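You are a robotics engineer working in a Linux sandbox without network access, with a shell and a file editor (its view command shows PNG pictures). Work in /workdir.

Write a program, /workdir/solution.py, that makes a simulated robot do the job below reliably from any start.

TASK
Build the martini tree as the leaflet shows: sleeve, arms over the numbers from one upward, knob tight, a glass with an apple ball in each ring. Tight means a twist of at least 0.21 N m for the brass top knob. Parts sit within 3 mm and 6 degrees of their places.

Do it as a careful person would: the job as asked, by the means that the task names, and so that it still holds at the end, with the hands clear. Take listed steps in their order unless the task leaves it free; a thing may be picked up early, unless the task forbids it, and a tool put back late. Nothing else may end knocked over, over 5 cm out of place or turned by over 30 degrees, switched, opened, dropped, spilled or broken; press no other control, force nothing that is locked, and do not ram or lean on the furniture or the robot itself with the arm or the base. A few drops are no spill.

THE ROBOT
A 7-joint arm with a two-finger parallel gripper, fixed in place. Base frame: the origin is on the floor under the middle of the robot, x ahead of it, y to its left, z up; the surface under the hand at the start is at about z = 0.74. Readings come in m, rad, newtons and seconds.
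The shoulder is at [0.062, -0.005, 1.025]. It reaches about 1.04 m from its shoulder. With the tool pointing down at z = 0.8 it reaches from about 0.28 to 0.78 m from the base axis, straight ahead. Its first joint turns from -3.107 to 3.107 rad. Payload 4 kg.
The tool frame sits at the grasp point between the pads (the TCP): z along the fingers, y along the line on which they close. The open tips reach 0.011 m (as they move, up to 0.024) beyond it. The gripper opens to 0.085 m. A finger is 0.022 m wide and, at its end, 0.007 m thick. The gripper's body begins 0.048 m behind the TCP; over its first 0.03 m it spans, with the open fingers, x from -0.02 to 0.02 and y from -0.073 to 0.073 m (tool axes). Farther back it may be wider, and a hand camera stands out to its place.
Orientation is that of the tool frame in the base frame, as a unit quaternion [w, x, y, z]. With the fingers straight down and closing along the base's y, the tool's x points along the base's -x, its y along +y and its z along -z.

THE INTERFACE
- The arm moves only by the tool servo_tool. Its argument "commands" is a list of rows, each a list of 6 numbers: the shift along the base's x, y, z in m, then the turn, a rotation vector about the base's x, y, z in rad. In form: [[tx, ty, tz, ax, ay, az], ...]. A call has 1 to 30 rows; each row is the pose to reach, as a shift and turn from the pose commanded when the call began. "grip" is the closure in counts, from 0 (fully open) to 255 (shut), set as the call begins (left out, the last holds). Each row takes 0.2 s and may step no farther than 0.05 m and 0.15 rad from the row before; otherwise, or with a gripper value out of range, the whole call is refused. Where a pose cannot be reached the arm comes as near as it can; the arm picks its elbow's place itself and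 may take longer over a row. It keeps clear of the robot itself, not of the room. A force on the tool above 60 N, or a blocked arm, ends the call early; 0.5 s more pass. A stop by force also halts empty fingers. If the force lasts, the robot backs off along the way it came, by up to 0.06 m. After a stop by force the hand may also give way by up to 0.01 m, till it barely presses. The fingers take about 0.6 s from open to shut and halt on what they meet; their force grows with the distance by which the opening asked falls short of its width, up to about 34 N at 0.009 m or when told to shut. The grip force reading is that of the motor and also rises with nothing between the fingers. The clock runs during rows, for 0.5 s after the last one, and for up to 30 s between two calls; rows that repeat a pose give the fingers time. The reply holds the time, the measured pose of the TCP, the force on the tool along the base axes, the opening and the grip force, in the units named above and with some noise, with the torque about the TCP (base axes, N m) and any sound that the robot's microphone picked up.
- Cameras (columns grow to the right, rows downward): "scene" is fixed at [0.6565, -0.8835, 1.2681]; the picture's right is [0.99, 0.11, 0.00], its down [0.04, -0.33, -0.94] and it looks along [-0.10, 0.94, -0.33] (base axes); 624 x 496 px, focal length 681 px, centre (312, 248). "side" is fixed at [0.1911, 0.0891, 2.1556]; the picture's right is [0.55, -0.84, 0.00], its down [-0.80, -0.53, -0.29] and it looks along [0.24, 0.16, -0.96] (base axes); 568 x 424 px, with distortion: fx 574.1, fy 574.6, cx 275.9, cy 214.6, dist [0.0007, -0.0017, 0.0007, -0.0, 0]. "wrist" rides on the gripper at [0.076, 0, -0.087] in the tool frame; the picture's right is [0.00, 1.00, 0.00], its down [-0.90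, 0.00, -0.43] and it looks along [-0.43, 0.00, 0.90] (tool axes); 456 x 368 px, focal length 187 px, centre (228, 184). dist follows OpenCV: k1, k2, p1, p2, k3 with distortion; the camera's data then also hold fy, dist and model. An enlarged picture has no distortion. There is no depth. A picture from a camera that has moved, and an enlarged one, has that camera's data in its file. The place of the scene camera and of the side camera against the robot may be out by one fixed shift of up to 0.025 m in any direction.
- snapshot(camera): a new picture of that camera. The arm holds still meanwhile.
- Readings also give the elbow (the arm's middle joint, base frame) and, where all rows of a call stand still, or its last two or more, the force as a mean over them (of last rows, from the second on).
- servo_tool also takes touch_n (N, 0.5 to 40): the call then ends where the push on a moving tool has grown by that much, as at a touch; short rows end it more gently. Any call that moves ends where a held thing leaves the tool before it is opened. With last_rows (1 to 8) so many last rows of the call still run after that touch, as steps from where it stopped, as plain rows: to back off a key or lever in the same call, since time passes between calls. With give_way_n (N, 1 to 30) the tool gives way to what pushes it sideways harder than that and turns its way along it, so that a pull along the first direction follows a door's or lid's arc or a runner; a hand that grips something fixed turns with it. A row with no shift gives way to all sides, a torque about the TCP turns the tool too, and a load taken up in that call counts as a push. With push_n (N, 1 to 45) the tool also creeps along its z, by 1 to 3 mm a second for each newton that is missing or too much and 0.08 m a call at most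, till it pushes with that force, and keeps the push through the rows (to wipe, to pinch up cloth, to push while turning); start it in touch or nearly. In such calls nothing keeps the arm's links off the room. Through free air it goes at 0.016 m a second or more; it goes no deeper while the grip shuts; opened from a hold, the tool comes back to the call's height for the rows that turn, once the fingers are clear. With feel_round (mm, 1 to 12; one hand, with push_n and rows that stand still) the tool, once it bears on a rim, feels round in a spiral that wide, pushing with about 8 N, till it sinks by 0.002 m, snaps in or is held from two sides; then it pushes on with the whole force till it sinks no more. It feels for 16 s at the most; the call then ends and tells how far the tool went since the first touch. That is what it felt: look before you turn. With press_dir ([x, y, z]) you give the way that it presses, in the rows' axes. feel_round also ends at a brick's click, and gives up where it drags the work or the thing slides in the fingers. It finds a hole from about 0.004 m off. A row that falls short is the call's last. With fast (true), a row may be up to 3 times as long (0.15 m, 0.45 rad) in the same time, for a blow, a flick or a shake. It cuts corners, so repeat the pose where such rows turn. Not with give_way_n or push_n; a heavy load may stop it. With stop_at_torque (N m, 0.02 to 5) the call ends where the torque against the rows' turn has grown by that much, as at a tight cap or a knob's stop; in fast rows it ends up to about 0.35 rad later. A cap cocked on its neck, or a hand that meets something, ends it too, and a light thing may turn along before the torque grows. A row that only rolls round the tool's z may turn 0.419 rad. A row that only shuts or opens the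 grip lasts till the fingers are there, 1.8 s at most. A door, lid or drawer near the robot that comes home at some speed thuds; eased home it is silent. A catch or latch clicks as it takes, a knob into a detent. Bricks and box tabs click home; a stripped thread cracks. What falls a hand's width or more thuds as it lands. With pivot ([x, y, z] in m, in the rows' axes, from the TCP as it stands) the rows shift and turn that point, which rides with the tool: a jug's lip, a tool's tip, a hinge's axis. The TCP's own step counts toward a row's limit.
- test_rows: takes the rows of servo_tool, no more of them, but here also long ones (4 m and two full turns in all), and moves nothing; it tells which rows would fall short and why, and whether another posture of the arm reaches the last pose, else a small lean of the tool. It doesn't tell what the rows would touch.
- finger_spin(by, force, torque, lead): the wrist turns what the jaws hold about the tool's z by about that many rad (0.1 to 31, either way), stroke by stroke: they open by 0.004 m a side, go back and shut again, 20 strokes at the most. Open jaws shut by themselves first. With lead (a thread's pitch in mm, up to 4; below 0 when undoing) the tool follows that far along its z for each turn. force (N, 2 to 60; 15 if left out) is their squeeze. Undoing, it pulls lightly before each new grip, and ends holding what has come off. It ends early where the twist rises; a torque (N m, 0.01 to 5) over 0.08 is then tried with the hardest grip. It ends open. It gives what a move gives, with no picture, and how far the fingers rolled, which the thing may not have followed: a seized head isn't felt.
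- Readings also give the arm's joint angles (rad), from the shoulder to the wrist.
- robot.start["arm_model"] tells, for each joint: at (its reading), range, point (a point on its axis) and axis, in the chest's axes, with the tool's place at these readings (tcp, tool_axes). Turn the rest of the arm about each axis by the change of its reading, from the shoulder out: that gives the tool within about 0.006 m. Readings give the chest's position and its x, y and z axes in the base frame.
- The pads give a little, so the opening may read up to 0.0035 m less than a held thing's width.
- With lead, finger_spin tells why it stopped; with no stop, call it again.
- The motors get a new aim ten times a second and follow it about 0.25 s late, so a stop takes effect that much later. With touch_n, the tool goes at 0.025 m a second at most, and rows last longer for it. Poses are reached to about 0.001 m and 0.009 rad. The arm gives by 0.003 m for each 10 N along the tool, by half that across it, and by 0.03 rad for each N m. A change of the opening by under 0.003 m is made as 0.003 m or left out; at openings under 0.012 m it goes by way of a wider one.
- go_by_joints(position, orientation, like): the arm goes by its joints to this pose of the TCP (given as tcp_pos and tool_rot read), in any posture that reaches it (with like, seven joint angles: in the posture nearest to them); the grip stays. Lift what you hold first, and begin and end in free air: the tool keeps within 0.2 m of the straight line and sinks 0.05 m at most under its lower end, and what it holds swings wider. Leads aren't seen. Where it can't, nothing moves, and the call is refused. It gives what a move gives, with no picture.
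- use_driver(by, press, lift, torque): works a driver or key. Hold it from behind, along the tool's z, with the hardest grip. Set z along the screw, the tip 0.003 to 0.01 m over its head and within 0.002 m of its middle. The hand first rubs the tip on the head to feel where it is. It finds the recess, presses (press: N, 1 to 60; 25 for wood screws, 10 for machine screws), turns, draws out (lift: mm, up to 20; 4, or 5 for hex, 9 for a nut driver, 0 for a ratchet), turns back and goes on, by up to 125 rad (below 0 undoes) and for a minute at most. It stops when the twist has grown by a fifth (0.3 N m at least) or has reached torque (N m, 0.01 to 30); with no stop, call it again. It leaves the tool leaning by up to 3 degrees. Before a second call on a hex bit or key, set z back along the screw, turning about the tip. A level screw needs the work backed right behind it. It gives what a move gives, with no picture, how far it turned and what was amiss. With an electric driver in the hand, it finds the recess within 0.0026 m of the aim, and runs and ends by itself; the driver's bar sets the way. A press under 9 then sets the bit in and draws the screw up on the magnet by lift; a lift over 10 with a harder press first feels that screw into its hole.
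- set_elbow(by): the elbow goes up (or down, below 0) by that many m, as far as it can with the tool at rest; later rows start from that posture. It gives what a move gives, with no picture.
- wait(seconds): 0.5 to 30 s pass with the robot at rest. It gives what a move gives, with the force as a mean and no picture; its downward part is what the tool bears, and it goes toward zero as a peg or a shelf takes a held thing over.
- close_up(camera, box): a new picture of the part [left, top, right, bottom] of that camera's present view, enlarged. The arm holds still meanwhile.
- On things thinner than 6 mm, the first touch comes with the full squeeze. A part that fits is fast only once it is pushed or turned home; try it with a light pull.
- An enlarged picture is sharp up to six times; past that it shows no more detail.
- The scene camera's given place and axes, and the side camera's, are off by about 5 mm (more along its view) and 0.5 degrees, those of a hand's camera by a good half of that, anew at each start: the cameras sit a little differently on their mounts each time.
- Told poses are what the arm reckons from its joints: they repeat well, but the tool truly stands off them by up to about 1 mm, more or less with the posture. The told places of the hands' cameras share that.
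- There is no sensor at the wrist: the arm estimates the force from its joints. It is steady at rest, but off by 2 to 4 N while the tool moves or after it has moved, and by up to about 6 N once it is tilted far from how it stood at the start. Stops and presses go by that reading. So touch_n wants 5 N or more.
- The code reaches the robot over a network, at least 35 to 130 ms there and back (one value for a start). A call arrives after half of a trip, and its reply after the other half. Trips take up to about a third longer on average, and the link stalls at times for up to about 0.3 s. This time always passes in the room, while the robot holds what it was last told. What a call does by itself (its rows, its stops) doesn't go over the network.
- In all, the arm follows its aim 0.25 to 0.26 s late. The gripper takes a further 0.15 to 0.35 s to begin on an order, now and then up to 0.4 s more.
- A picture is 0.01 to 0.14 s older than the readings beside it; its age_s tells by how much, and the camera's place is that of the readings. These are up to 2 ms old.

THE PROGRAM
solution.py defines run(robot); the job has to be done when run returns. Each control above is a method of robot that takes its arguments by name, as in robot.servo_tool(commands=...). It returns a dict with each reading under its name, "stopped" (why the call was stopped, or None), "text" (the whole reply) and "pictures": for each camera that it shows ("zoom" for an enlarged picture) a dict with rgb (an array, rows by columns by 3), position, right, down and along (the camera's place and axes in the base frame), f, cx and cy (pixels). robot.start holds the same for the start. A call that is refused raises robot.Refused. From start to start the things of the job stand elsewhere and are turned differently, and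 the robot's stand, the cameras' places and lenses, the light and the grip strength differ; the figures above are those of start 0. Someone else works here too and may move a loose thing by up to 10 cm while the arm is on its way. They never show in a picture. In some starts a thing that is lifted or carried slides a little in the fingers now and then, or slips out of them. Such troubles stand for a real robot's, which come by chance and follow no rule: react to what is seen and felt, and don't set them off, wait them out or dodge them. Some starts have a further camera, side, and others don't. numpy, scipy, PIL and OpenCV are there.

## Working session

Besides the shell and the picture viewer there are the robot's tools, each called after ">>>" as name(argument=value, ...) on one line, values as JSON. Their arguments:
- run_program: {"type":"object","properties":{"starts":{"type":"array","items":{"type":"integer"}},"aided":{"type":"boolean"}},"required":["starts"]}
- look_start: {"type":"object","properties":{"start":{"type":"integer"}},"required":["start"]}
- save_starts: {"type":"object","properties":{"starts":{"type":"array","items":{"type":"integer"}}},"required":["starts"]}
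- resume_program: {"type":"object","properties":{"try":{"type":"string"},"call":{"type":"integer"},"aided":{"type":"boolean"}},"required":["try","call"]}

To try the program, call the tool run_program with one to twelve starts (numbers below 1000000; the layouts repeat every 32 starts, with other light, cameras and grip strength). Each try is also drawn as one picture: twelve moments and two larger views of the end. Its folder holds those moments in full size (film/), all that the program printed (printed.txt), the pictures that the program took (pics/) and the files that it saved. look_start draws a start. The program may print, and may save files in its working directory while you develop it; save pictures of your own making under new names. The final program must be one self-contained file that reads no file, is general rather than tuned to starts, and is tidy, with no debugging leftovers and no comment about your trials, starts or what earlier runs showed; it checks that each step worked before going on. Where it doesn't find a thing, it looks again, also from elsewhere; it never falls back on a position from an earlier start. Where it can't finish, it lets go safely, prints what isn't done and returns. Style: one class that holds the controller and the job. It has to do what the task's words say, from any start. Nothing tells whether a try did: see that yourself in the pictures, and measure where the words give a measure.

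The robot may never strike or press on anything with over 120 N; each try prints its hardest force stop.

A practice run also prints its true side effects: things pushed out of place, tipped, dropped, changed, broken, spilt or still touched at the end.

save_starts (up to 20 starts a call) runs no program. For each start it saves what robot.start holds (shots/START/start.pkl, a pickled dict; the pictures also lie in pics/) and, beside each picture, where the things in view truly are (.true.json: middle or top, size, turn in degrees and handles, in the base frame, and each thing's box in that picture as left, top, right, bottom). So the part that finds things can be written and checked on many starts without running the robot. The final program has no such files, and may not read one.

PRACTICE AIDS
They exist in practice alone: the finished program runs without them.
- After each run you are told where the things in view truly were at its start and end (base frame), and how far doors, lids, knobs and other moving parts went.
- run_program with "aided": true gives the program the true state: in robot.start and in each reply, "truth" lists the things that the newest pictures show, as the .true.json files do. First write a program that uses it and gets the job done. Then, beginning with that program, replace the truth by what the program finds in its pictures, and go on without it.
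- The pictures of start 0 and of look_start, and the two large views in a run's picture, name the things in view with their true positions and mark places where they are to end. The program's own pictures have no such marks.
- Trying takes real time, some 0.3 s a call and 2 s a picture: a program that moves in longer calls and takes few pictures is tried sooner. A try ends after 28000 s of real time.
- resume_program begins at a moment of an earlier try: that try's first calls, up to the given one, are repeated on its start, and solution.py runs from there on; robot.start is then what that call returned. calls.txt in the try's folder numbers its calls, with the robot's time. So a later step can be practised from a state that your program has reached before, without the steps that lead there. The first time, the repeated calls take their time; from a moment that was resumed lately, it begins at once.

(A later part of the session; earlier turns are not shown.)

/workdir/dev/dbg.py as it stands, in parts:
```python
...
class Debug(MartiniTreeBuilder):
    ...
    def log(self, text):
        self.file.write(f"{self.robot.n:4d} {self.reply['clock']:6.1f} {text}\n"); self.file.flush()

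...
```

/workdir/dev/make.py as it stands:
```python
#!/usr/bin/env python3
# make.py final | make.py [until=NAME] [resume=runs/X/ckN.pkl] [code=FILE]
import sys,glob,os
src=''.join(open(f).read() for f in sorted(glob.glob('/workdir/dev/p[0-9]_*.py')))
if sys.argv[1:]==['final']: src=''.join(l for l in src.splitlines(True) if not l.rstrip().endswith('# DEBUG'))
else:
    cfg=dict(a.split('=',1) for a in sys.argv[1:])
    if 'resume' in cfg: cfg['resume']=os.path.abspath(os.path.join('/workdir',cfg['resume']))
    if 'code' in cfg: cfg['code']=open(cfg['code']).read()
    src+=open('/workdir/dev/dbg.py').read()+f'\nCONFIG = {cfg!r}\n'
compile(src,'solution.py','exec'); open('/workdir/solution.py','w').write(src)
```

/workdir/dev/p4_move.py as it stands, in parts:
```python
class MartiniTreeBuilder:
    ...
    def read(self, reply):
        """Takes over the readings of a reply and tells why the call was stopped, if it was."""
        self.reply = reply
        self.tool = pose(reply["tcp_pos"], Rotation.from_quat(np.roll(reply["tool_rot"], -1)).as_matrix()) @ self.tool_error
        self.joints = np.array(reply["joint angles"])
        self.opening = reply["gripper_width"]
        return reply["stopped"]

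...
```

```bash
cd /workdir; grep -v "go_by_joints\|WATCH\|servo_tool" runs/020_start20/log.txt | cut -c1-150 | sed -n '1,14p'; grep "SEE" runs/020_start20/log.txt | awk '{print $4,$5,$6}' | tr '\n' ';'; grep "MISHAP\|STOP" runs/020_start20/log.txt
```

```text
 528  811.8 CHECKPOINT ck528 STEP ball 0  real 0 cpu 1
 528  811.8 PICK ball at [501.2 240.7 758.2] cost 0.5 lean -0 
 533  817.6 SEE 119 ball 0.76  d[-0.6 -0.  -0.7] r[0. 0. 0.] at[405.4 171.3 757.4] tilt 0.5
 533  817.6 SEE 120 ball 0.77  d[-0.3  0.  -1.6] r[-0. -0.  0.] at[451.8 215.8 756.6] tilt 1.6
 535  817.6 SEE 121 ball 0.77  d[-0.2  0.3 -1.1] r[ 0. -0.  0.] at[501.1 240.9 757.1] tilt 0.7
 538  820.9 SEE 122 ball 0.77  d[0.2 0.1 0.5] r[-0. -0.  0.] at[501.3 241.  757.6] tilt 0.7
 542  825.9 SEE 123 ball(held) 0.74  d[-0.6 -1.9 -0.1] r[ 0. -0.  0.] at[499.8 239.  837.5] tilt 0.6
 542  825.9 CHECKPOINT ck542 STEP ball 0 held ball real 12 cpu 1
 547  834.9 SEE 124 ball(held) 0.70  d[-2.5 -0.6  0.1] r[0. 0. 0.] at[317.7 576.5 890.9] tilt 30.2
 548  834.9 SEE 125 glass 0.80  d[-0.1  0.3  0.2] r[ 0.  -0.1  0.2] at[319.6 576.7 757.2] tilt 0.2
 552  840.4 SEE 126 ball 0.58  d[1.6 0.6 0.3] r[ 0. -0.  0.] at[321.3 577.6 821.1] tilt 0.1
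 552  840.4 CHECKPOINT ck552 STEP ball 1  real 27 cpu 3
 552  840.4 PICK ball at [406.  171.3 758.1] cost 0.6 lean -0 
 559  850.7 SEE 127 ball 0.73  d[ 0.3  0.6 -1.3] r[ 0. -0. -0.] at[452.4 216.3 756.9] tilt 1.6
119 ball 0.76;120 ball 0.77;121 ball 0.77;122 ball 0.77;123 ball(held) 0.74;124 ball(held) 0.70;125 glass 0.80;126 ball 0.58;127 ball 0.73;128 ball 0.77;129 ball 0.77;130 ball 0.77;131 ball(held) 0.74;132 ball(held) 0.71;133 glass 0.78;134 ball 0.55;135 ball 0.72;136 ball 0.76;137 ball 0.76;138 ball(held) 0.72;139 ball(held) 0.71;140 glass 0.72;141 ball 0.72;142 ball 0.73;143 ball 0.77;144 ball(held) 0.71;145 ball(held) 0.71;146 glass 0.74;147 ball 0.78;148 base 0.92;149 arm 0.61;150 arm 0.63;151 arm 0.70;152 arm 0.63;153 arm 0.76;154 glass 0.71;155 glass 0.75;156 glass 0.79;157 glass 0.74;158 glass 0.60;159 ball 0.75;160 ball 0.76;161 ball 0.72;162 ball 0.78;163 ball 0.10;164 ball 0.70;165 ball 0.71;166 ball(held) 0.73;167 ball(held) 0.73;168 glass 0.72;169 ball 0.72;170 base 0.93;171 arm 0.63;172 arm 0.61;173 arm 0.66;174 arm 0.61;175 arm 0.76;176 glass 0.70;177 glass 0.74;178 glass 0.76;179 glass 0.73;180 glass 0.67;181 ball 0.77;182 ball 0.70;183 ball 0.72;184 ball 0.77;185 ball 0.67; 637  935.6 MISHAP found no ball that can be gripped
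```

View /workdir/runs/020_start20/film.png

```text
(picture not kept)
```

```bash
cd /workdir
cat > dev/sum.py <<'E'
#!/usr/bin/env python3
# sum.py RUNPREFIX : mishaps, stops and the end of each log
import sys,glob,re
for d in sorted(glob.glob(f'/workdir/runs/{sys.argv[1]}*')):
    L=open(d+'/log.txt').read().splitlines(); step=''; out=[]
    for l in L:
        if 'CHECKPOINT' in l: step=' '.join(l.split('STEP')[1].split()[:2]); ck=l.split()[3]
        if 'MISHAP' in l: out.append(f"{l.split()[0]}({step},{ck}) {l.split('MISHAP')[1][:70]}")
        elif 'STOP' in l and 'twist at the wrist' not in l and not (step.startswith('knob') and 'as much as was asked' in l): out.append(f"{l.split()[0]}({step}) stop:{l.split('STOP')[1][17:50]}")
        elif 'REFUSED' in l: out.append(f"{l.split()[0]} refused")
        elif 'STOCK' in l: out.append('stock'+l.split()[3])
        elif 'to park' in l: out.append(f"park {l.split()[3]}")
        elif 'Error' in l: out.append(l[:150])
    print(d.split('/')[-1],'|',open(d+'/printed.txt').read().strip().splitlines()[-2:] if glob.glob(d+'/printed.txt') else L[-1][:60]); print('    '+'; '.join(out)[:int(sys.argv[2]) if len(sys.argv)>2 else 900])
E
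python dev/make.py; (nohup sh -c 'for i in $(seq 400); do free -m | sed -n 2p; sleep 10; done' > /tmp/mem.txt 2>&1 &)
```

```text
(no output)
```

>>> run_program(starts=[1,4,21,2,6,12,25,3])

```text
start 1: the program ran to its end; ended at 1758 s after 1126 calls; force stops 0; side effects: none; picture: runs/021_start1/film.png
truly, at the start (base frame, m): martini tree base middle [0.476, -0.147, 0.858], turned 37.0 degrees; long brass sleeve middle [0.43, 0.059, 0.783], turned 36.0 degrees; brass tree arm middle [0.331, 0.174, 0.762], turned 82.0 degrees; tasting glass middle [0.565, -0.335, 0.79], turned -85.0 degrees; apple ball middle [0.297, -0.286, 0.751], turned -137.0 degrees; brass tree arm middle [0.392, 0.165, 0.762], turned 82.0 degrees; tasting glass middle [0.48, -0.341, 0.79], turned -85.0 degrees; apple ball middle [0.34, -0.476, 0.759], turned 135.0 degrees; brass tree arm middle [0.453, 0.156, 0.762], turned 82.0 degrees; tasting glass middle [0.395, -0.348, 0.79], turned -85.0 degrees; apple ball middle [0.478, -0.509, 0.751], turned 66.0 degrees; brass tree arm middle [0.515, 0.147, 0.762], turned 82.0 degrees; tasting glass middle [0.67, -0.431, 0.782], turned 17.0 degrees; apple ball middle [0.31, -0.418, 0.759], turned 102.0 degrees; brass tree arm middle [0.642, 0.171, 0.759], turned 127.0 degrees; tasting glass middle [0.487, -0.431, 0.79], turned -85.0 degrees
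truly, at the end (base frame, m): martini tree base middle [0.476, -0.147, 0.858], turned 37.0 degrees; long brass sleeve middle [0.477, -0.147, 0.789], turned -53.0 degrees; brass tree arm middle [0.506, -0.185, 0.838], turned -52.0 degrees; tasting glass middle [0.474, -0.062, 0.857], turned -64.0 degrees; apple ball middle [0.429, -0.217, 0.935], turned -60.0 degrees; brass tree arm middle [0.431, -0.134, 0.922], turned 163.0 degrees; tasting glass middle [0.53, -0.213, 0.8], turned -97.0 degrees; apple ball middle [0.395, -0.123, 0.908], turned -60.0 degrees; brass tree arm middle [0.475, -0.1, 0.894], turned 91.0 degrees; tasting glass middle [0.429, -0.217, 0.912], turned 10.0 degrees; apple ball middle [0.529, -0.214, 0.823], turned -12.0 degrees; brass tree arm middle [0.521, -0.131, 0.866], turned 20.0 degrees; tasting glass middle [0.396, -0.123, 0.885], turned 160.0 degrees; apple ball middle [0.556, -0.118, 0.852], turned -170.0 degrees; brass tree arm middle [0.45, -0.186, 0.95], turned -125.0 degrees; tasting glass middle [0.557, -0.118, 0.829], turned -48.0 degrees
Trying again: stopped in row 8: the held thing left the tool; the commanded pose is now the measured one.
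Trying again: the arm is not where it was.
Trying again: stopped in row 7: the held thing left the tool; the commanded pose is now the measured one.
Trying again: the held thing left the tool; the commanded pose is now the measured one.
Trying again: stopped in row 5: the held thing left the tool; the commanded pose is now the measured one.
Trying again: found no free route.
The martini tree is built.
real 1374 cpu 197 calls 1126

start 4: the program ran to its end; ended at 1038 s after 741 calls; force stops 0; side effects: none; picture: runs/021_start4/film.png
truly, at the start (base frame, m): martini tree base middle [0.495, -0.014, 0.858], turned 132.0 degrees; long brass sleeve middle [0.443, 0.156, 0.783], turned 135.0 degrees; brass tree arm middle [0.297, 0.23, 0.762], turned -119.0 degrees; tasting glass middle [0.668, -0.334, 0.782], turned -169.0 degrees; apple ball middle [0.323, -0.169, 0.751], turned -21.0 degrees; brass tree arm middle [0.393, 0.263, 0.762], turned 90.0 degrees; tasting glass middle [0.502, -0.158, 0.763], turned 177.0 degrees; apple ball middle [0.328, -0.366, 0.759], turned -149.0 degrees; brass tree arm middle [0.455, 0.263, 0.762], turned 90.0 degrees; tasting glass middle [0.4, -0.24, 0.79], turned -90.0 degrees; apple ball middle [0.273, -0.302, 0.751], turned -82.0 degrees; brass tree arm middle [0.517, 0.263, 0.762], turned 90.0 degrees; tasting glass middle [0.57, -0.33, 0.79], turned -90.0 degrees; apple ball middle [0.377, -0.305, 0.759], turned -90.0 degrees; brass tree arm middle [0.629, 0.284, 0.76], turned 123.0 degrees; tasting glass middle [0.485, -0.33, 0.79], turned -90.0 degrees
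truly, at the end (base frame, m): martini tree base middle [0.495, -0.014, 0.858], turned 132.0 degrees; long brass sleeve middle [0.495, -0.014, 0.789], turned 113.0 degrees; brass tree arm middle [0.448, -0.019, 0.894], turned -174.0 degrees; tasting glass middle [0.668, -0.334, 0.782], turned -169.0 degrees; apple ball middle [0.323, -0.169, 0.751], turned -21.0 degrees; brass tree arm middle [0.536, -0.039, 0.949], turned -30.0 degrees; tasting glass middle [0.326, 0.425, 0.782], turned -90.0 degrees; apple ball middle [0.328, -0.366, 0.759], turned -149.0 degrees; brass tree arm middle [0.485, -0.061, 0.922], turned -102.0 degrees; tasting glass middle [0.4, -0.24, 0.79], turned -90.0 degrees; apple ball middle [0.273, -0.302, 0.751], turned -82.0 degrees; brass tree arm middle [0.53, 0.017, 0.838], turned 42.0 degrees; tasting glass middle [0.57, -0.33, 0.79], turned -90.0 degrees; apple ball middle [0.377, -0.305, 0.759], turned -90.0 degrees; brass tree arm middle [0.476, 0.029, 0.866], turned 114.0 degrees; tasting glass middle [0.485, -0.33, 0.79], turned -90.0 degrees
Trying again: the knob is not where it was let go.
Trying again: the knob is not where it was let go.
Not done: knob 1, glass 1, glass 2, glass 3, glass 4, glass 5, ball 1, ball 2, ball 3, ball 4, ball 5.
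real 981 cpu 256 calls 741

start 21: the program ran to its end; ended at 2574 s after 1811 calls; force stops 0; side effects: none; picture: runs/021_start21/film.png
truly, at the start (base frame, m): martini tree base middle [0.516, -0.051, 0.858], turned -175.0 degrees; long brass sleeve middle [0.549, 0.093, 0.783], turned -173.0 degrees; brass tree arm middle [0.29, 0.149, 0.76], turned -83.0 degrees; tasting glass middle [0.568, -0.315, 0.79], turned -83.0 degrees; apple ball middle [0.325, -0.335, 0.759], turned -83.0 degrees; brass tree arm middle [0.39, 0.2, 0.762], turned 92.0 degrees; tasting glass middle [0.483, -0.325, 0.79], turned -83.0 degrees; apple ball middle [0.28, -0.419, 0.751], turned 16.0 degrees; brass tree arm middle [0.452, 0.203, 0.762], turned 92.0 degrees; tasting glass middle [0.399, -0.336, 0.79], turned -83.0 degrees; apple ball middle [0.384, -0.403, 0.759], turned 39.0 degrees; brass tree arm middle [0.514, 0.206, 0.762], turned 92.0 degrees; tasting glass middle [0.642, -0.4, 0.782], turned 156.0 degrees; apple ball middle [0.429, -0.402, 0.759], turned 45.0 degrees; brass tree arm middle [0.625, 0.229, 0.76], turned 136.0 degrees; tasting glass middle [0.494, -0.415, 0.79], turned -83.0 degrees
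truly, at the end (base frame, m): martini tree base middle [0.516, -0.051, 0.858], turned -175.0 degrees; long brass sleeve middle [0.517, -0.051, 0.789], turned 167.0 degrees; brass tree arm middle [0.47, -0.041, 0.866], turned 167.0 degrees; tasting glass middle [0.473, -0.124, 0.857], turned -70.0 degrees; apple ball middle [0.434, -0.032, 0.852], turned -64.0 degrees; brass tree arm middle [0.513, -0.004, 0.838], turned 95.0 degrees; tasting glass middle [0.51, 0.033, 0.801], turned 87.0 degrees; apple ball middle [0.28, -0.419, 0.751], turned 16.0 degrees; brass tree arm middle [0.547, -0.087, 0.922], turned -49.0 degrees; tasting glass middle [0.434, -0.032, 0.829], turned -51.0 degrees; apple ball middle [0.384, -0.403, 0.759], turned 39.0 degrees; brass tree arm middle [0.492, -0.092, 0.894], turned -121.0 degrees; tasting glass middle [0.595, -0.018, 0.912], turned -172.0 degrees; apple ball middle [0.51, 0.033, 0.824], turned 75.0 degrees; brass tree arm middle [0.56, -0.033, 0.95], turned 23.0 degrees; tasting glass middle [0.572, -0.115, 0.885], turned -21.0 degrees
Trying again: the base has been moved.
Trying again: the base has been moved.
Trying again: the base has been moved.
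Trying again: the base has been moved.
Trying again: the base has been moved.
Trying again: the base has been moved.
Trying again: the base has been moved.
Trying again: the base has been moved.
Trying again: the base has been moved.
Trying again: the base has been moved.
Not done: ball 3, ball 4, ball 5.
real 1803 cpu 209 calls 1811

start 2: the program ran to its end; ended at 1184 s after 716 calls; force stops 0; side effects: mt glass3 is still touched; picture: runs/021_start2/film.png
truly, at the start (base frame, m): martini tree base middle [0.487, 0.268, 0.858], turned 48.0 degrees; long brass sleeve middle [0.465, 0.462, 0.783], turned 161.0 degrees; brass tree arm middle [0.105, 0.399, 0.762], turned 155.0 degrees; tasting glass middle [0.838, 0.214, 0.782], turned 42.0 degrees; apple ball middle [0.641, -0.009, 0.759], turned 167.0 degrees; brass tree arm middle [0.234, 0.393, 0.762], turned 135.0 degrees; tasting glass middle [0.649, 0.089, 0.79], turned -45.0 degrees; apple ball middle [0.545, -0.029, 0.759], turned 45.0 degrees; brass tree arm middle [0.277, 0.437, 0.762], turned 135.0 degrees; tasting glass middle [0.589, 0.029, 0.79], turned -45.0 degrees; apple ball middle [0.659, -0.089, 0.759], turned 119.0 degrees; brass tree arm middle [0.321, 0.481, 0.762], turned 135.0 degrees; tasting glass middle [0.891, 0.048, 0.763], turned 60.0 degrees; apple ball middle [0.592, -0.043, 0.759], turned 122.0 degrees; brass tree arm middle [0.399, 0.624, 0.754], turned 118.0 degrees; tasting glass middle [0.635, 0.201, 0.763], turned 49.0 degrees
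truly, at the end (base frame, m): martini tree base middle [0.486, 0.268, 0.858], turned 48.0 degrees; long brass sleeve middle [0.487, 0.268, 0.789], turned 174.0 degrees; brass tree arm middle [0.527, 0.292, 0.866], turned 30.0 degrees; tasting glass middle [0.469, 0.351, 0.856], turned 27.0 degrees; apple ball middle [0.641, -0.009, 0.759], turned 167.0 degrees; brass tree arm middle [0.467, 0.225, 0.95], turned -115.0 degrees; tasting glass middle [0.56, 0.311, 0.829], turned -24.0 degrees; apple ball middle [0.545, -0.029, 0.759], turned 45.0 degrees; brass tree arm middle [0.439, 0.273, 0.922], turned 174.0 degrees; tasting glass middle [0.55, 0.211, 0.8], turned -27.0 degrees; apple ball middle [0.659, -0.089, 0.759], turned 119.0 degrees; brass tree arm middle [0.477, 0.314, 0.894], turned 102.0 degrees; tasting glass middle [0.143, 0.523, 0.842], turned -52.0 degrees; apple ball middle [0.592, -0.043, 0.759], turned 122.0 degrees; brass tree arm middle [0.522, 0.236, 0.838], turned -42.0 degrees; tasting glass middle [0.402, 0.277, 0.885], turned -29.0 degrees
Trying again: the glass is not where it was.
Trying again: found no free route.
Trying again: found no free route.
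Trying again: found no free route.
Trying again: found no free route.
Trying again: found no free route.
Trying again: found no free route.
Trying again: found no free route.
Trying again: found no free route.
Trying again: found no free route.
Trying again: found no free route.
Trying again: found no free route.
Trying again: found no free route.
Trying again: found no free route.
Trying again: found no free route.
Trying again: found no free route.
Trying again: found no free route.
Trying again: found no free route.
Trying again: found no free route.
Trying again: found no free route.
Trying again: found no free route.
Trying again: found no free route.
Trying again: found no free route.
Not done: glass 5, ball 1, ball 2, ball 3, ball 4, ball 5.
real 1045 cpu 130 calls 716

start 6: the program ran to its end; ended at 1277 s after 842 calls; force stops 0; side effects: none; picture: runs/021_start6/film.png
truly, at the start (base frame, m): martini tree base middle [0.429, 0.356, 0.858], turned 47.0 degrees; long brass sleeve middle [0.292, 0.435, 0.783], turned -126.0 degrees; brass tree arm middle [0.111, 0.378, 0.761], turned 119.0 degrees; tasting glass middle [0.646, 0.235, 0.79], turned -48.0 degrees; apple ball middle [0.446, 0.098, 0.759], turned -131.0 degrees; brass tree arm middle [0.173, 0.453, 0.762], turned 137.0 degrees; tasting glass middle [0.583, 0.178, 0.79], turned -48.0 degrees; apple ball middle [0.489, 0.07, 0.759], turned -5.0 degrees; brass tree arm middle [0.216, 0.499, 0.762], turned 137.0 degrees; tasting glass middle [0.52, 0.121, 0.79], turned -48.0 degrees; apple ball middle [0.513, 0.029, 0.759], turned 108.0 degrees; brass tree arm middle [0.258, 0.544, 0.762], turned 137.0 degrees; tasting glass middle [0.807, 0.208, 0.763], turned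 -60.0 degrees; apple ball middle [0.565, -0.001, 0.759], turned 49.0 degrees; brass tree arm middle [0.314, 0.625, 0.761], turned 167.0 degrees; tasting glass middle [0.644, 0.111, 0.79], turned -48.0 degrees
truly, at the end (base frame, m): martini tree base middle [0.429, 0.356, 0.858], turned 47.0 degrees; long brass sleeve middle [0.428, 0.356, 0.789], turned 28.0 degrees; brass tree arm middle [0.47, 0.379, 0.866], turned 29.0 degrees; tasting glass middle [0.503, 0.397, 0.828], turned 14.0 degrees; apple ball middle [0.393, 0.279, 0.935], turned 36.0 degrees; brass tree arm middle [0.382, 0.362, 0.922], turned 173.0 degrees; tasting glass middle [0.345, 0.367, 0.885], turned 0.0 degrees; apple ball middle [0.413, 0.44, 0.88], turned 94.0 degrees; brass tree arm middle [0.42, 0.403, 0.894], turned 101.0 degrees; tasting glass middle [0.413, 0.439, 0.857], turned -16.0 degrees; apple ball middle [0.49, 0.298, 0.823], turned 111.0 degrees; brass tree arm middle [0.463, 0.324, 0.838], turned -43.0 degrees; tasting glass middle [0.393, 0.279, 0.912], turned -10.0 degrees; apple ball middle [0.345, 0.367, 0.908], turned 58.0 degrees; brass tree arm middle [0.409, 0.313, 0.95], turned -115.0 degrees; tasting glass middle [0.49, 0.298, 0.8], turned -28.0 degrees
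Trying again: the arm is not where it was.
The martini tree is built.
real 1082 cpu 122 calls 842

start 12: the program ran to its end; ended at 1310 s after 831 calls; force stops 0; side effects: none; picture: runs/021_start12/film.png
truly, at the start (base frame, m): martini tree base middle [0.427, 0.448, 0.858], turned -134.0 degrees; long brass sleeve middle [0.428, 0.558, 0.754], turned -125.0 degrees; brass tree arm middle [0.172, 0.376, 0.76], turned -56.0 degrees; tasting glass middle [0.633, 0.302, 0.79], turned -46.0 degrees; apple ball middle [0.453, 0.163, 0.759], turned 76.0 degrees; brass tree arm middle [0.131, 0.552, 0.762], turned 137.0 degrees; tasting glass middle [0.572, 0.244, 0.79], turned -46.0 degrees; apple ball middle [0.572, 0.077, 0.759], turned 35.0 degrees; brass tree arm middle [0.207, 0.578, 0.762], turned 135.0 degrees; tasting glass middle [0.51, 0.185, 0.79], turned -46.0 degrees; apple ball middle [0.508, 0.055, 0.759], turned -43.0 degrees; brass tree arm middle [0.211, 0.71, 0.762], turned 154.0 degrees; tasting glass middle [0.75, 0.15, 0.763], turned 44.0 degrees; apple ball middle [0.471, 0.127, 0.759], turned 58.0 degrees; brass tree arm middle [0.409, 0.7, 0.754], turned 53.0 degrees; tasting glass middle [0.625, 0.139, 0.79], turned -142.0 degrees
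truly, at the end (base frame, m): martini tree base middle [0.427, 0.448, 0.858], turned -134.0 degrees; long brass sleeve middle [0.427, 0.448, 0.789], turned -8.0 degrees; brass tree arm middle [0.385, 0.425, 0.866], turned -152.0 degrees; tasting glass middle [0.443, 0.364, 0.857], turned -55.0 degrees; apple ball middle [0.464, 0.524, 0.935], turned 94.0 degrees; brass tree arm middle [0.436, 0.401, 0.894], turned -80.0 degrees; tasting glass middle [0.512, 0.437, 0.885], turned -165.0 degrees; apple ball middle [0.443, 0.364, 0.88], turned -110.0 degrees; brass tree arm middle [0.393, 0.48, 0.838], turned 136.0 degrees; tasting glass middle [0.352, 0.407, 0.828], turned 13.0 degrees; apple ball middle [0.511, 0.437, 0.908], turned -2.0 degrees; brass tree arm middle [0.447, 0.49, 0.95], turned 64.0 degrees; tasting glass middle [0.464, 0.524, 0.912], turned 169.0 degrees; apple ball middle [0.366, 0.506, 0.823], turned 90.0 degrees; brass tree arm middle [0.474, 0.441, 0.922], turned -8.0 degrees; tasting glass middle [0.366, 0.506, 0.8], turned 61.0 degrees
Trying again: found no free route.
Trying again: found no free route.
Trying again: the glass has slipped out of the fingers.
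Trying again: cannot make out the glass in the hand.
The martini tree is built.
real 1110 cpu 127 calls 831

start 25: the program ran to its end; ended at 1254 s after 796 calls; force stops 0; side effects: none; picture: runs/021_start25/film.png
truly, at the start (base frame, m): martini tree base middle [0.552, 0.257, 0.858], turned -3.0 degrees; long brass sleeve middle [0.42, 0.272, 0.754], turned -139.0 degrees; brass tree arm middle [0.189, 0.381, 0.764], turned 113.0 degrees; tasting glass middle [0.785, 0.15, 0.79], turned -44.0 degrees; apple ball middle [0.591, -0.016, 0.759], turned 175.0 degrees; brass tree arm middle [0.304, 0.393, 0.762], turned 135.0 degrees; tasting glass middle [0.726, 0.089, 0.79], turned -44.0 degrees; apple ball middle [0.683, -0.052, 0.759], turned 58.0 degrees; brass tree arm middle [0.348, 0.437, 0.762], turned 135.0 degrees; tasting glass middle [0.612, 0.102, 0.763], turned -133.0 degrees; apple ball middle [0.732, -0.017, 0.759], turned 135.0 degrees; brass tree arm middle [0.392, 0.481, 0.762], turned 135.0 degrees; tasting glass middle [0.891, 0.088, 0.79], turned -56.0 degrees; apple ball middle [0.684, 0.017, 0.762], turned 55.0 degrees; brass tree arm middle [0.436, 0.524, 0.762], turned 135.0 degrees; tasting glass middle [0.791, 0.027, 0.79], turned -44.0 degrees
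truly, at the end (base frame, m): martini tree base middle [0.552, 0.257, 0.858], turned -3.0 degrees; long brass sleeve middle [0.552, 0.257, 0.789], turned 123.0 degrees; brass tree arm middle [0.506, 0.244, 0.95], turned -165.0 degrees; tasting glass middle [0.605, 0.323, 0.857], turned -3.0 degrees; apple ball middle [0.47, 0.235, 0.936], turned 145.0 degrees; brass tree arm middle [0.581, 0.293, 0.894], turned 51.0 degrees; tasting glass middle [0.631, 0.226, 0.829], turned -27.0 degrees; apple ball middle [0.546, 0.172, 0.823], turned 75.0 degrees; brass tree arm middle [0.549, 0.209, 0.838], turned -93.0 degrees; tasting glass middle [0.506, 0.328, 0.885], turned -140.0 degrees; apple ball middle [0.506, 0.328, 0.908], turned -179.0 degrees; brass tree arm middle [0.596, 0.239, 0.866], turned -22.0 degrees; tasting glass middle [0.47, 0.235, 0.913], turned -134.0 degrees; apple ball middle [0.605, 0.322, 0.88], turned 97.0 degrees; brass tree arm middle [0.526, 0.296, 0.922], turned 123.0 degrees; tasting glass middle [0.546, 0.172, 0.8], turned 101.0 degrees
The martini tree is built.
real 1042 cpu 97 calls 796

start 3: the program ran to its end; ended at 1274 s after 836 calls; force stops 0; side effects: none; picture: runs/021_start3/film.png
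truly, at the start (base frame, m): martini tree base middle [0.492, 0.282, 0.858], turned -90.0 degrees; long brass sleeve middle [0.323, 0.409, 0.783], turned 16.0 degrees; brass tree arm middle [0.107, 0.416, 0.762], turned 112.0 degrees; tasting glass middle [0.809, 0.213, 0.782], turned -19.0 degrees; apple ball middle [0.498, 0.023, 0.759], turned -46.0 degrees; brass tree arm middle [0.188, 0.443, 0.762], turned 131.0 degrees; tasting glass middle [0.652, 0.27, 0.763], turned 3.0 degrees; apple ball middle [0.607, 0.01, 0.759], turned 179.0 degrees; brass tree arm middle [0.235, 0.484, 0.762], turned 131.0 degrees; tasting glass middle [0.557, 0.067, 0.79], turned -46.0 degrees; apple ball middle [0.57, -0.016, 0.759], turned 180.0 degrees; brass tree arm middle [0.282, 0.524, 0.762], turned 131.0 degrees; tasting glass middle [0.742, 0.122, 0.79], turned -46.0 degrees; apple ball middle [0.591, -0.086, 0.759], turned 50.0 degrees; brass tree arm middle [0.337, 0.687, 0.754], turned -171.0 degrees; tasting glass middle [0.681, 0.062, 0.79], turned -46.0 degrees
truly, at the end (base frame, m): martini tree base middle [0.492, 0.282, 0.858], turned -90.0 degrees; long brass sleeve middle [0.492, 0.282, 0.789], turned -33.0 degrees; brass tree arm middle [0.478, 0.237, 0.866], turned -108.0 degrees; tasting glass middle [0.561, 0.332, 0.885], turned 12.0 degrees; apple ball middle [0.466, 0.363, 0.936], turned -171.0 degrees; brass tree arm middle [0.478, 0.327, 0.95], turned 108.0 degrees; tasting glass middle [0.467, 0.363, 0.913], turned -164.0 degrees; apple ball middle [0.561, 0.332, 0.908], turned -165.0 degrees; brass tree arm middle [0.531, 0.31, 0.922], turned 36.0 degrees; tasting glass middle [0.466, 0.202, 0.828], turned -63.0 degrees; apple ball middle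 [0.466, 0.202, 0.851], turned 90.0 degrees; brass tree arm middle [0.531, 0.254, 0.894], turned -36.0 degrees; tasting glass middle [0.561, 0.232, 0.857], turned -33.0 degrees; apple ball middle [0.407, 0.282, 0.824], turned -120.0 degrees; brass tree arm middle [0.445, 0.282, 0.838], turned -180.0 degrees; tasting glass middle [0.407, 0.282, 0.801], turned 151.0 degrees
Trying again: found no free route.
The martini tree is built.
real 1082 cpu 110 calls 836
```

```bash
cd /workdir; awk '{print $3}' /tmp/mem.txt | sort -n | tail -1; python dev/sum.py 021
```

```text
3368
021_start1 | ['The martini tree is built.', 'real 1374 cpu 197 calls 1126']
    stock17; 275(arm 4) stop:: the held thing left the tool; t; 275(arm 4,ck260)  stopped in row 8: the held thing left the tool; the commanded pose is; stock12; 364(arm 4,ck353)  the arm is not where it was; stock12; park knob; 554(glass 0) stop:: the held thing left the tool; t; 554(glass 0,ck541)  stopped in row 7: the held thing left the tool; the commanded pose is; stock10; 682(glass 1) stop:eft the tool; the commanded pose ; 682(glass 1,ck680)  the held thing left the tool; the commanded pose is now the measured ; stock9; 772(glass 1) stop:: the held thing left the tool; t; 772(glass 1,ck759)  stopped in row 5: the held thing left the tool; the commanded pose is; stock9; 943(glass 4,ck943)  found no free route
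021_start12 | ['The martini tree is built.', 'real 1110 cpu 127 calls 831']
    stock17; park knob; park knob; park knob; 344 refused; 347 refused; 349 refused; 349(knob 0,ck341)  found no free route; 352 refused; 355 refused; 357 refused; 357(knob 0,ck350)  found no free route; park glass; 548(glass 4,ck535)  the glass has slipped out of the fingers; stock6; park glass; 641(glass 4,ck627)  cannot make out the glass in the hand
021_start2 | ['Not done: glass 5, ball 1, ball 2, ball 3, ball 4, ball 5.', 'real 1045 cpu 130 calls 716']
    stock17; park glass; 159 refused; 238(arm 2) stop:: the force on the tool changed b; 241(arm 2) stop:: the force on the tool changed b; 461(glass 3,ck451)  the glass is not where it was; stock6; stock7; park glass; 620(glass 3) stop:: the force on the tool changed b; 650(glass 3) stop:: the force on the tool changed b; park glass; 694(glass 4,ck694)  found no free route; 695(glass 4,ck695)  found no free route; 696(glass 4,ck696)  found no free route; 697(glass 4,ck697)  found no free route; 698(glass 4,ck698)  found no free route; 699(glass 4,ck699)  found no free route; 700(glass 4,ck700)  found no free route; 701(glass 4,ck701)  found no free route; 702(glass 4,ck702)  found no free route; 703(glass 4,ck703)  found no free route; 704(glass 4,ck704)  found no free route; 705(glass 4,ck705)  found no free route; 706(glass 4,ck706)  found no free route; 707(glass 4,ck707)  found no free 
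021_start21 | ['Not done: ball 3, ball 4, ball 5.', 'real 1803 cpu 209 calls 1811']
    stock14; stock17; 176(sleeve 0) stop:: the force on the tool changed b; 179(sleeve 0) stop:: the force on the tool changed b; 182(sleeve 0) stop:: the force on the tool changed b; 457(glass 1) stop:: the force on the tool changed b; 517(glass 3) stop:: the force on the tool changed b; 588(ball 1,ck576)  the base has been moved; stock3; stock4; 780(ball 2,ck772)  the base has been moved; stock3; 885(ball 2,ck876)  the base has been moved; stock3; 990(ball 2,ck981)  the base has been moved; stock3; 1095(ball 2,ck1086)  the base has been moved; stock2; stock2; 1263(ball 2,ck1254)  the base has been moved; stock3; 1368(ball 2,ck1359)  the base has been moved; stock2; stock3; 1536(ball 2,ck1527)  the base has been moved; stock3; 1641(ball 2,ck1632)  the base has been moved; stock2; stock2; 1809(ball 2,ck1800)  the base has been moved
021_start25 | ['The martini tree is built.', 'real 1042 cpu 97 calls 796']
    stock17; park glass; park knob
021_start3 | ['The martini tree is built.', 'real 1082 cpu 110 calls 836']
    stock17; 170 refused; 172 refused; 174 refused; 174(arm 1,ck168)  found no free route; park knob; park glass; 586(ball 0) stop:: the force on the tool changed b
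021_start4 | ['Not done: knob 1, glass 1, glass 2, glass 3, glass 4, glass 5, ball 1, ball 2, ball 3, ball 4, ball 5.', 'real 981 cpu 256 calls 741']
    stock17; park glass; park knob; 279 refused; 280 refused; park knob; 355(knob 0,ck347)  the knob is not where it was let go; stock8; stock11; park knob; park knob; park knob; park knob; park knob; park knob; park knob; park knob; park knob; park knob; park knob; 739(knob 0,ck731)  the knob is not where it was let go
021_start6 | ['The martini tree is built.', 'real 1082 cpu 122 calls 842']
    stock17; 103 refused; 139 refused; 164(arm 1,ck155)  the arm is not where it was; stock15; 448(glass 0) stop:: the force on the tool changed b; park glass
```

```bash
cd /workdir
grep -h REFUSED runs/021_*/log.txt | cut -c1-260 | sort -k5 | awk '{$1="";$2="";print}' | sort | uniq -c; echo; grep "WATCH" runs/021_start21/log.txt | awk '{print $1,$5,$7,$8,$9,$10}' | sed -n '60,100p' | tr '\n' ';'; echo; grep "PICK\|SEE\|MISHAP\|STOCK" runs/021_start4/log.txt | sed -n '/PICK knob/,$p' | cut -c1-140 | head -42
```

```text
     14   go_by_joints REFUSED it found no way there; nothing moved

497 0.95 0.95 [0 0] ;500 0.95 0.95 [0 0] ;507 0.96 0.96 [0 0] ;522 0.95 0.95 [0 0] ;527 0.95 0.95 [0 0] ;530 0.95 0.95 [0 0] ;537 0.95 0.95 [0 0] ;552 0.95 0.95 [0 0] ;557 0.47 0.52 [46 10] ;560 0.62 0.62 [0 0] ;568 0.91 0.91 [0 0] ;580 0.93 0.93 [0 0] ;585 0.64 0.64 [1 0] ;588 0.44 0.64 [-40 7] ;609 1.00 1.00 [0 0] ;610 1.00 1.00 [0 0] ;614 0.98 0.98 [0 0] ;618 0.98 0.98 [0 0] ;622 1.00 1.00 [0 0] ;631 1.00 1.00 [0 0] ;640 0.98 0.98 [0 0] ;649 1.00 1.00 [0 0] ;658 0.99 0.99 [0 0] ;667 0.95 0.95 [0 0] ;676 1.00 1.00 [0 0] ;685 1.00 1.00 [0 0] ;694 1.00 1.00 [0 0] ;703 0.97 0.97 [0 0] ;712 1.00 1.00 [0 0] ;721 0.99 0.99 [0 0] ;730 0.96 0.96 [0 0] ;739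 1.00 1.00 [0 0] ;748 1.00 1.00 [0 0] ;753 0.43 0.50 [-45 -19] ;756 0.53 0.56 [-44 11] ;764 0.98 0.98 [0 0] ;775 0.80 0.80 [1 0] ;780 0.04 0.63 [-49 12] ;801 1.00 1.00 [0 0] ;802 1.00 1.00 [0 0] ;806 0.98 0.98 [0 0] ;
 141  216.9 PICK knob at [516.7  74.1 757.3] cost 8.1 lean 144 to park
 148  224.8 SEE 20 knob 0.81  d[ 0.4  0.3 -1.4] r[-0.  -0.  -0.1] at[523.5  66.4 770.7] tilt 145.4
 151  228.2 SEE 21 knob 0.77  d[-0.5  0.1  0.4] r[0.2 0.2 0.3] at[523.1  66.5 771. ] tilt 145.1
 155  233.7 SEE 22 knob(held) 0.84  d[-1.8 -1.2  0.2] r[-0.4 -0.4 -1.7] at[520.8  64.8 850.9] tilt 145.6
 160  239.7 SEE 23 knob(held) 0.84  d[ 0.2  0.3 -0.7] r[ 0.2  0.1 -0.5] at[471.9 419.5 813.8] tilt 90.0
 164  246.2 SEE 24 knob 0.76  d[ 1.9  2.  -1.4] r[-3.  -1.8  0.4] at[474.  421.3 754.2] tilt 93.3
 164  246.2 PICK arm at [514.8 261.5 756.6] cost 0.4 lean 48 
 172  251.8 SEE 25 arm 0.78  d[ 0.3  0.1 -1.2] r[ 0.1 -0.   0.1] at[514.9 214.1 747.6] tilt 0.7
 175  255.3 SEE 26 arm 0.81  d[-0.3  0.2  0.4] r[-0.   0.2 -0.1] at[514.6 214.2 748. ] tilt 0.9
 179  260.7 SEE 27 arm(held) 0.85  d[-1.  -0.3 -0.8] r[ 0.2 -0.8 -0.6] at[515.  214.7 827.8] tilt 0.1
 185  268.0 SEE 28 arm(held) 0.81  d[-0.2 -1.4  0.6] r[ 0.   0.1 -0.1] at[468.8 -91.8 997.8] tilt 0.1
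 187  268.0 SEE 29 base 0.66  d[-0.7 -1.3 -0.1] r[-0.2  0.2  0.5] at[492.2 -15.7 740.4] tilt 0.2
 189  270.3 SEE 30 arm(held) 0.82  d[-0.4  0.2  0.4] r[-0.2  0.   0. ] at[492.  -15.2 998.4] tilt 0.2
 191  272.6 SEE 31 arm(held) 0.83  d[ 0.4 -0.3 -0.4] r[ 0.  -0.1  0.1] at[492.3 -15.4 964.7] tilt 0.2
 196  283.9 SEE 32 arm 0.72  d[ 0.   0.9 -2.4] r[-0.4  0.5  0. ] at[492.5 -14.6 822.5] tilt 0.8
 196  283.9 PICK arm at [627.7 282.6 751.6] cost 0.9 lean 36 
 205  293.8 SEE 33 arm 0.81  d[ 0.4  2.  -0. ] r[1.7 0.7 2.2] at[651.7 243.8 741.5] tilt 6.5
 208  297.1 SEE 34 arm 0.79  d[ 0.   0.4 -0.4] r[ 0.6 -0.3  0. ] at[651.7 244.2 741. ] tilt 6.4
 212  302.6 SEE 35 arm(held) 0.88  d[-2.5 -0.2 -0. ] r[-0.9  1.6 -1. ] at[658.2 242.1 820.8] tilt 7.7
 218  309.2 SEE 36 arm(held) 0.90  d[ 0.1 -0.5  0.9] r[ 0.  -0.4  0.1] at[466.3 -91.7 998. ] tilt 0.2
 220  309.2 SEE 37 base 0.85  d[-0.   0.2 -0.7] r[ 0.  -0.   0.1] at[492.2 -15.5 739.8] tilt 0.2
 222  311.5 SEE 38 arm(held) 0.84  d[ 0.1  0.  -0.1] r[0. 0. 0.] at[493. -15. 997.] tilt 0.3
 224  313.8 SEE 39 arm(held) 0.87  d[-0.2  0.1  0.7] r[-0.1 -0.4  0. ] at[493.2 -15.  965. ] tilt 0.6
 229  324.0 SEE 40 arm 0.79  d[-0.2  0.7 -2.8] r[-0.2 -0.  -0.1] at[492.3 -14.6 849.5] tilt 0.4
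 229  324.0 PICK arm at [295.5 229.4 756.8] cost 0.5 lean 36 
 237  331.5 SEE 41 arm 0.88  d[-0.1  0.1  0.4] r[ 0.3 -0.2  0. ] at[318.2 271.1 749. ] tilt 0.3
 240  334.9 SEE 42 arm 0.85  d[ 0.   0.1 -0.5] r[-0.1  0.  -0. ] at[318.2 271.2 748.5] tilt 0.4
 244  340.4 SEE 43 arm(held) 0.89  d[-0.7 -0.7 -0.2] r[ 0.  -0.1 -0. ] at[317.3 270.4 827.8] tilt 0.4
 250  347.5 SEE 44 arm(held) 0.91  d[-0.9 -1.6 -0.6] r[-0.   0.2  0.1] at[490.4 -97.  996.2] tilt 0.3
 252  347.5 SEE 45 base 0.84  d[ 0.3 -0.1  0.1] r[ 0.  -0.   0.1] at[492.5 -15.6 739.9] tilt 0.1
 254  349.9 SEE 46 arm(held) 0.82  d[ 0.1 -0.1  0.1] r[0.2 0.  0.1] at[492.1 -15.1 996.9] tilt 0.2
 256  352.1 SEE 47 arm(held) 0.85  d[-0.1 -0.2  0.1] r[-0.2  0.1 -0.2] at[491.9 -15.  964.4] tilt 0.4
 261  361.1 SEE 48 arm 0.84  d[-0.3  0.5 -3.2] r[-0.  -0.2 -0.2] at[492.4 -14.9 877.3] tilt 0.1
 261  361.1 PICK arm at [453.  261.5 756.5] cost 0.9 lean 36 
 268  369.4 SEE 49 arm 0.78  d[-0.3  0.3 -1.1] r[ 0.2 -0.3  0. ] at[391.  214.3 747.7] tilt 0.6
 270  369.4 SEE 50 arm 0.83  d[-0.1  0.2 -0.8] r[-0.  -0.1  0. ] at[452.8 214.2 747.8] tilt 0.1
 273  372.9 SEE 51 arm 0.80  d[-0.1  0.   0.5] r[-0.2 -0.2  0. ] at[452.6 214.2 748.3] tilt 0.3
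 277  378.6 SEE 52 arm(held) 0.82  d[-1.9 -0.2 -0.3] r[ 0.3 -0.1 -0.9] at[451.1 213.3 827.8] tilt 0.2
 286  398.8 SEE 53 arm(held) 0.85  d[-3.4 -0.2  0.1] r[-0.3  0.1  0. ] at[462.1  59.6 996.8] tilt 0.5
 288  398.8 SEE 54 base 0.78  d[-0.   0.7  0.2] r[ 0.2 -0.  -0.2] at[492.5 -14.9 740.1] tilt 0.1
 290  401.2 SEE 55 arm(held) 0.84  d[0.1 0.4 0.8] r[0.3 0.  0. ] at[493.1 -15.2 998.4] tilt 0.2
 292  403.5 SEE 56 arm(held) 0.84  d[ 0.  -0.1 -0.6] r[-0.2 -0.1 -0. ] at[492.5 -15.3 963.9] tilt 0.0
```

```bash
cd /workdir; grep "PICK\|SEE\|MISHAP\|STOCK" runs/021_start4/log.txt | awk '$1>325' | grep -v "arm\|base" | cut -c1-200 | sed 's/ d\[.*\] at/ at/' | head -36; grep "PICK" runs/021_start4/log.txt | tail -8 | cut -c1-100;  grep "PICK knob" runs/021_start12/log.txt | cut -c1-100; n=$(grep "SEE.*NOT" runs/021_start4/log.txt | awk '{print $4}' | tr '\n' ' '); echo $n
```

```text
 332  460.2 PICK knob at [464.9 436.9 753.2] cost 5.5 lean 96 to park
 340  476.9 SEE 66 knob 0.66  at[474.4 420.7 755.3] tilt 92.2
 343  480.2 SEE 67 knob 0.69  at[474.4 420.7 755.3] tilt 91.9
 347  486.2 SEE 68 knob(held) 0.79  at[472.8 419.5 835.5] tilt 91.4
 351  489.4 SEE 69 knob(held) 0.74  at[461.6 368.8 815.1] tilt 90.3
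 355  496.0 SEE 70 knob 0.35 NOT THERE at[462.3 369.2 755.3] tilt 90.3
 355  496.0 MISHAP the knob is not where it was let go
 369  522.4 SEE 77 knob 0.07 NOT THERE at[492.6 -14.7 964.9] tilt 0.1
 432  574.7 STOCK 8 g0.75[ 483. -330.  800.]<0 g0.70[ 568. -330.  799.]<0 g0.68[ 397. -240.  799.]<1 g0.55[ 665. -335.  791.]<0 b0.77[ 405. -352.  760.]<0 b0.73[ 325. -366.  761.]<1 b0.70[ 375. -305. 
 496  660.8 STOCK 11 g0.75[ 483. -330.  800.]<0 g0.70[ 568. -330.  799.]<0 g0.68[ 397. -240.  799.]<1 g0.55[ 665. -335.  791.]<0 b0.77[ 405. -352.  760.]<0 b0.73[ 325. -366.  761.]<1 b0.70[ 375. -305.
 496  660.8 PICK knob at [448.2 382.2 754.5] cost 5.8 lean 96 to park
 504  699.3 SEE 78 knob 0.63  at[456.4 366.5 754.7] tilt 92.2
 507  702.7 SEE 79 knob 0.70  at[456.7 366.6 755. ] tilt 91.9
 511  708.1 SEE 80 knob(held) 0.76  at[453.3 365.2 835.2] tilt 91.8
 515  711.1 SEE 81 knob(held) 0.80  at[481.8 379.2 815. ] tilt 89.7
 519  717.7 SEE 82 knob 0.67  at[481.9 379.4 754.9] tilt 92.2
 519  717.7 PICK knob at [473.2 395.1 754.3] cost 5.2 lean 96 to park
 526  731.6 SEE 83 knob 0.62  at[481.9 379.1 755. ] tilt 92.2
 529  735.0 SEE 84 knob 0.70  at[481.7 379.4 755. ] tilt 91.9
 533  740.4 SEE 85 knob(held) 0.75  at[479.3 379.  835.8] tilt 91.6
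 537  743.0 SEE 86 knob(held) 0.74  at[472.  368.3 814.8] tilt 90.2
 541  749.5 SEE 87 knob 0.65  at[467.2 367.3 754.7] tilt 92.0
 541  749.5 PICK knob at [458.6 383.1 754.1] cost 5.1 lean 96 to park
 548  764.0 SEE 88 knob 0.62  at[467.2 367.5 754.9] tilt 92.1
 551  767.4 SEE 89 knob 0.70  at[467.2 367.5 755.2] tilt 91.8
 555  772.8 SEE 90 knob(held) 0.78  at[465.4 366.8 835.3] tilt 91.4
 559  775.3 SEE 91 knob(held) 0.73  at[461.6 369.  815.2] tilt 90.0
 563  781.9 SEE 92 knob 0.64  at[463.9 371.1 754.6] tilt 92.2
 563  781.9 PICK knob at [454.9 386.7 753.9] cost 5.2 lean 96 to park
 570  794.2 SEE 93 knob 0.63  at[463.9 371.2 754.7] tilt 92.3
 573  797.6 SEE 94 knob 0.70  at[463.9 371.3 755.2] tilt 92.1
 577  803.0 SEE 95 knob(held) 0.75  at[462.5 371.1 835.6] tilt 91.3
 581  805.5 SEE 96 knob(held) 0.75  at[461.8 369.5 814.5] tilt 90.2
 585  812.1 SEE 97 knob 0.64  at[461.  368.4 754.5] tilt 92.0
 585  812.1 PICK knob at [452.2 384.1 753.9] cost 5.2 lean 96 to park
 592  826.1 SEE 98 knob 0.64  at[460.5 368.7 755. ] tilt 92.0
 563  781.9 PICK knob at [454.9 386.7 753.9] cost 5.2 lean 96 to park
 585  812.1 PICK knob at [452.2 384.1 753.9] cost 5.2 lean 96 to park
 607  844.0 PICK knob at [460.5 383.9 753.9] cost 5.2 lean 96 to park
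 629  875.4 PICK knob at [456.  386.8 753.9] cost 5.1 lean 96 to park
 651  907.8 PICK knob at [458.7 388.7 753.6] cost 5.2 lean 96 to park
 673  938.4 PICK knob at [461.5 394.8 754.2] cost 5.2 lean 96 to park
 695  972.1 PICK knob at [461.6 384.9 753.8] cost 5.1 lean 96 to park
 717 1004.6 PICK knob at [452.8 384.7 753.8] cost 5.1 lean 96 to park
 115  172.5 PICK knob at [331.2 464.2 756.8] cost 8.5 lean -132 to park
 301  413.1 PICK knob at [375.5 264.  755. ] cost 5.5 lean 96 to park
 327  461.8 PICK knob at [403.7 265.2 753.5] cost 4.8 lean 60 to park
 367  524.5 PICK knob at [ 15.7 555.6 755.8] cost 1.0 lean -0 
70 77 132
```

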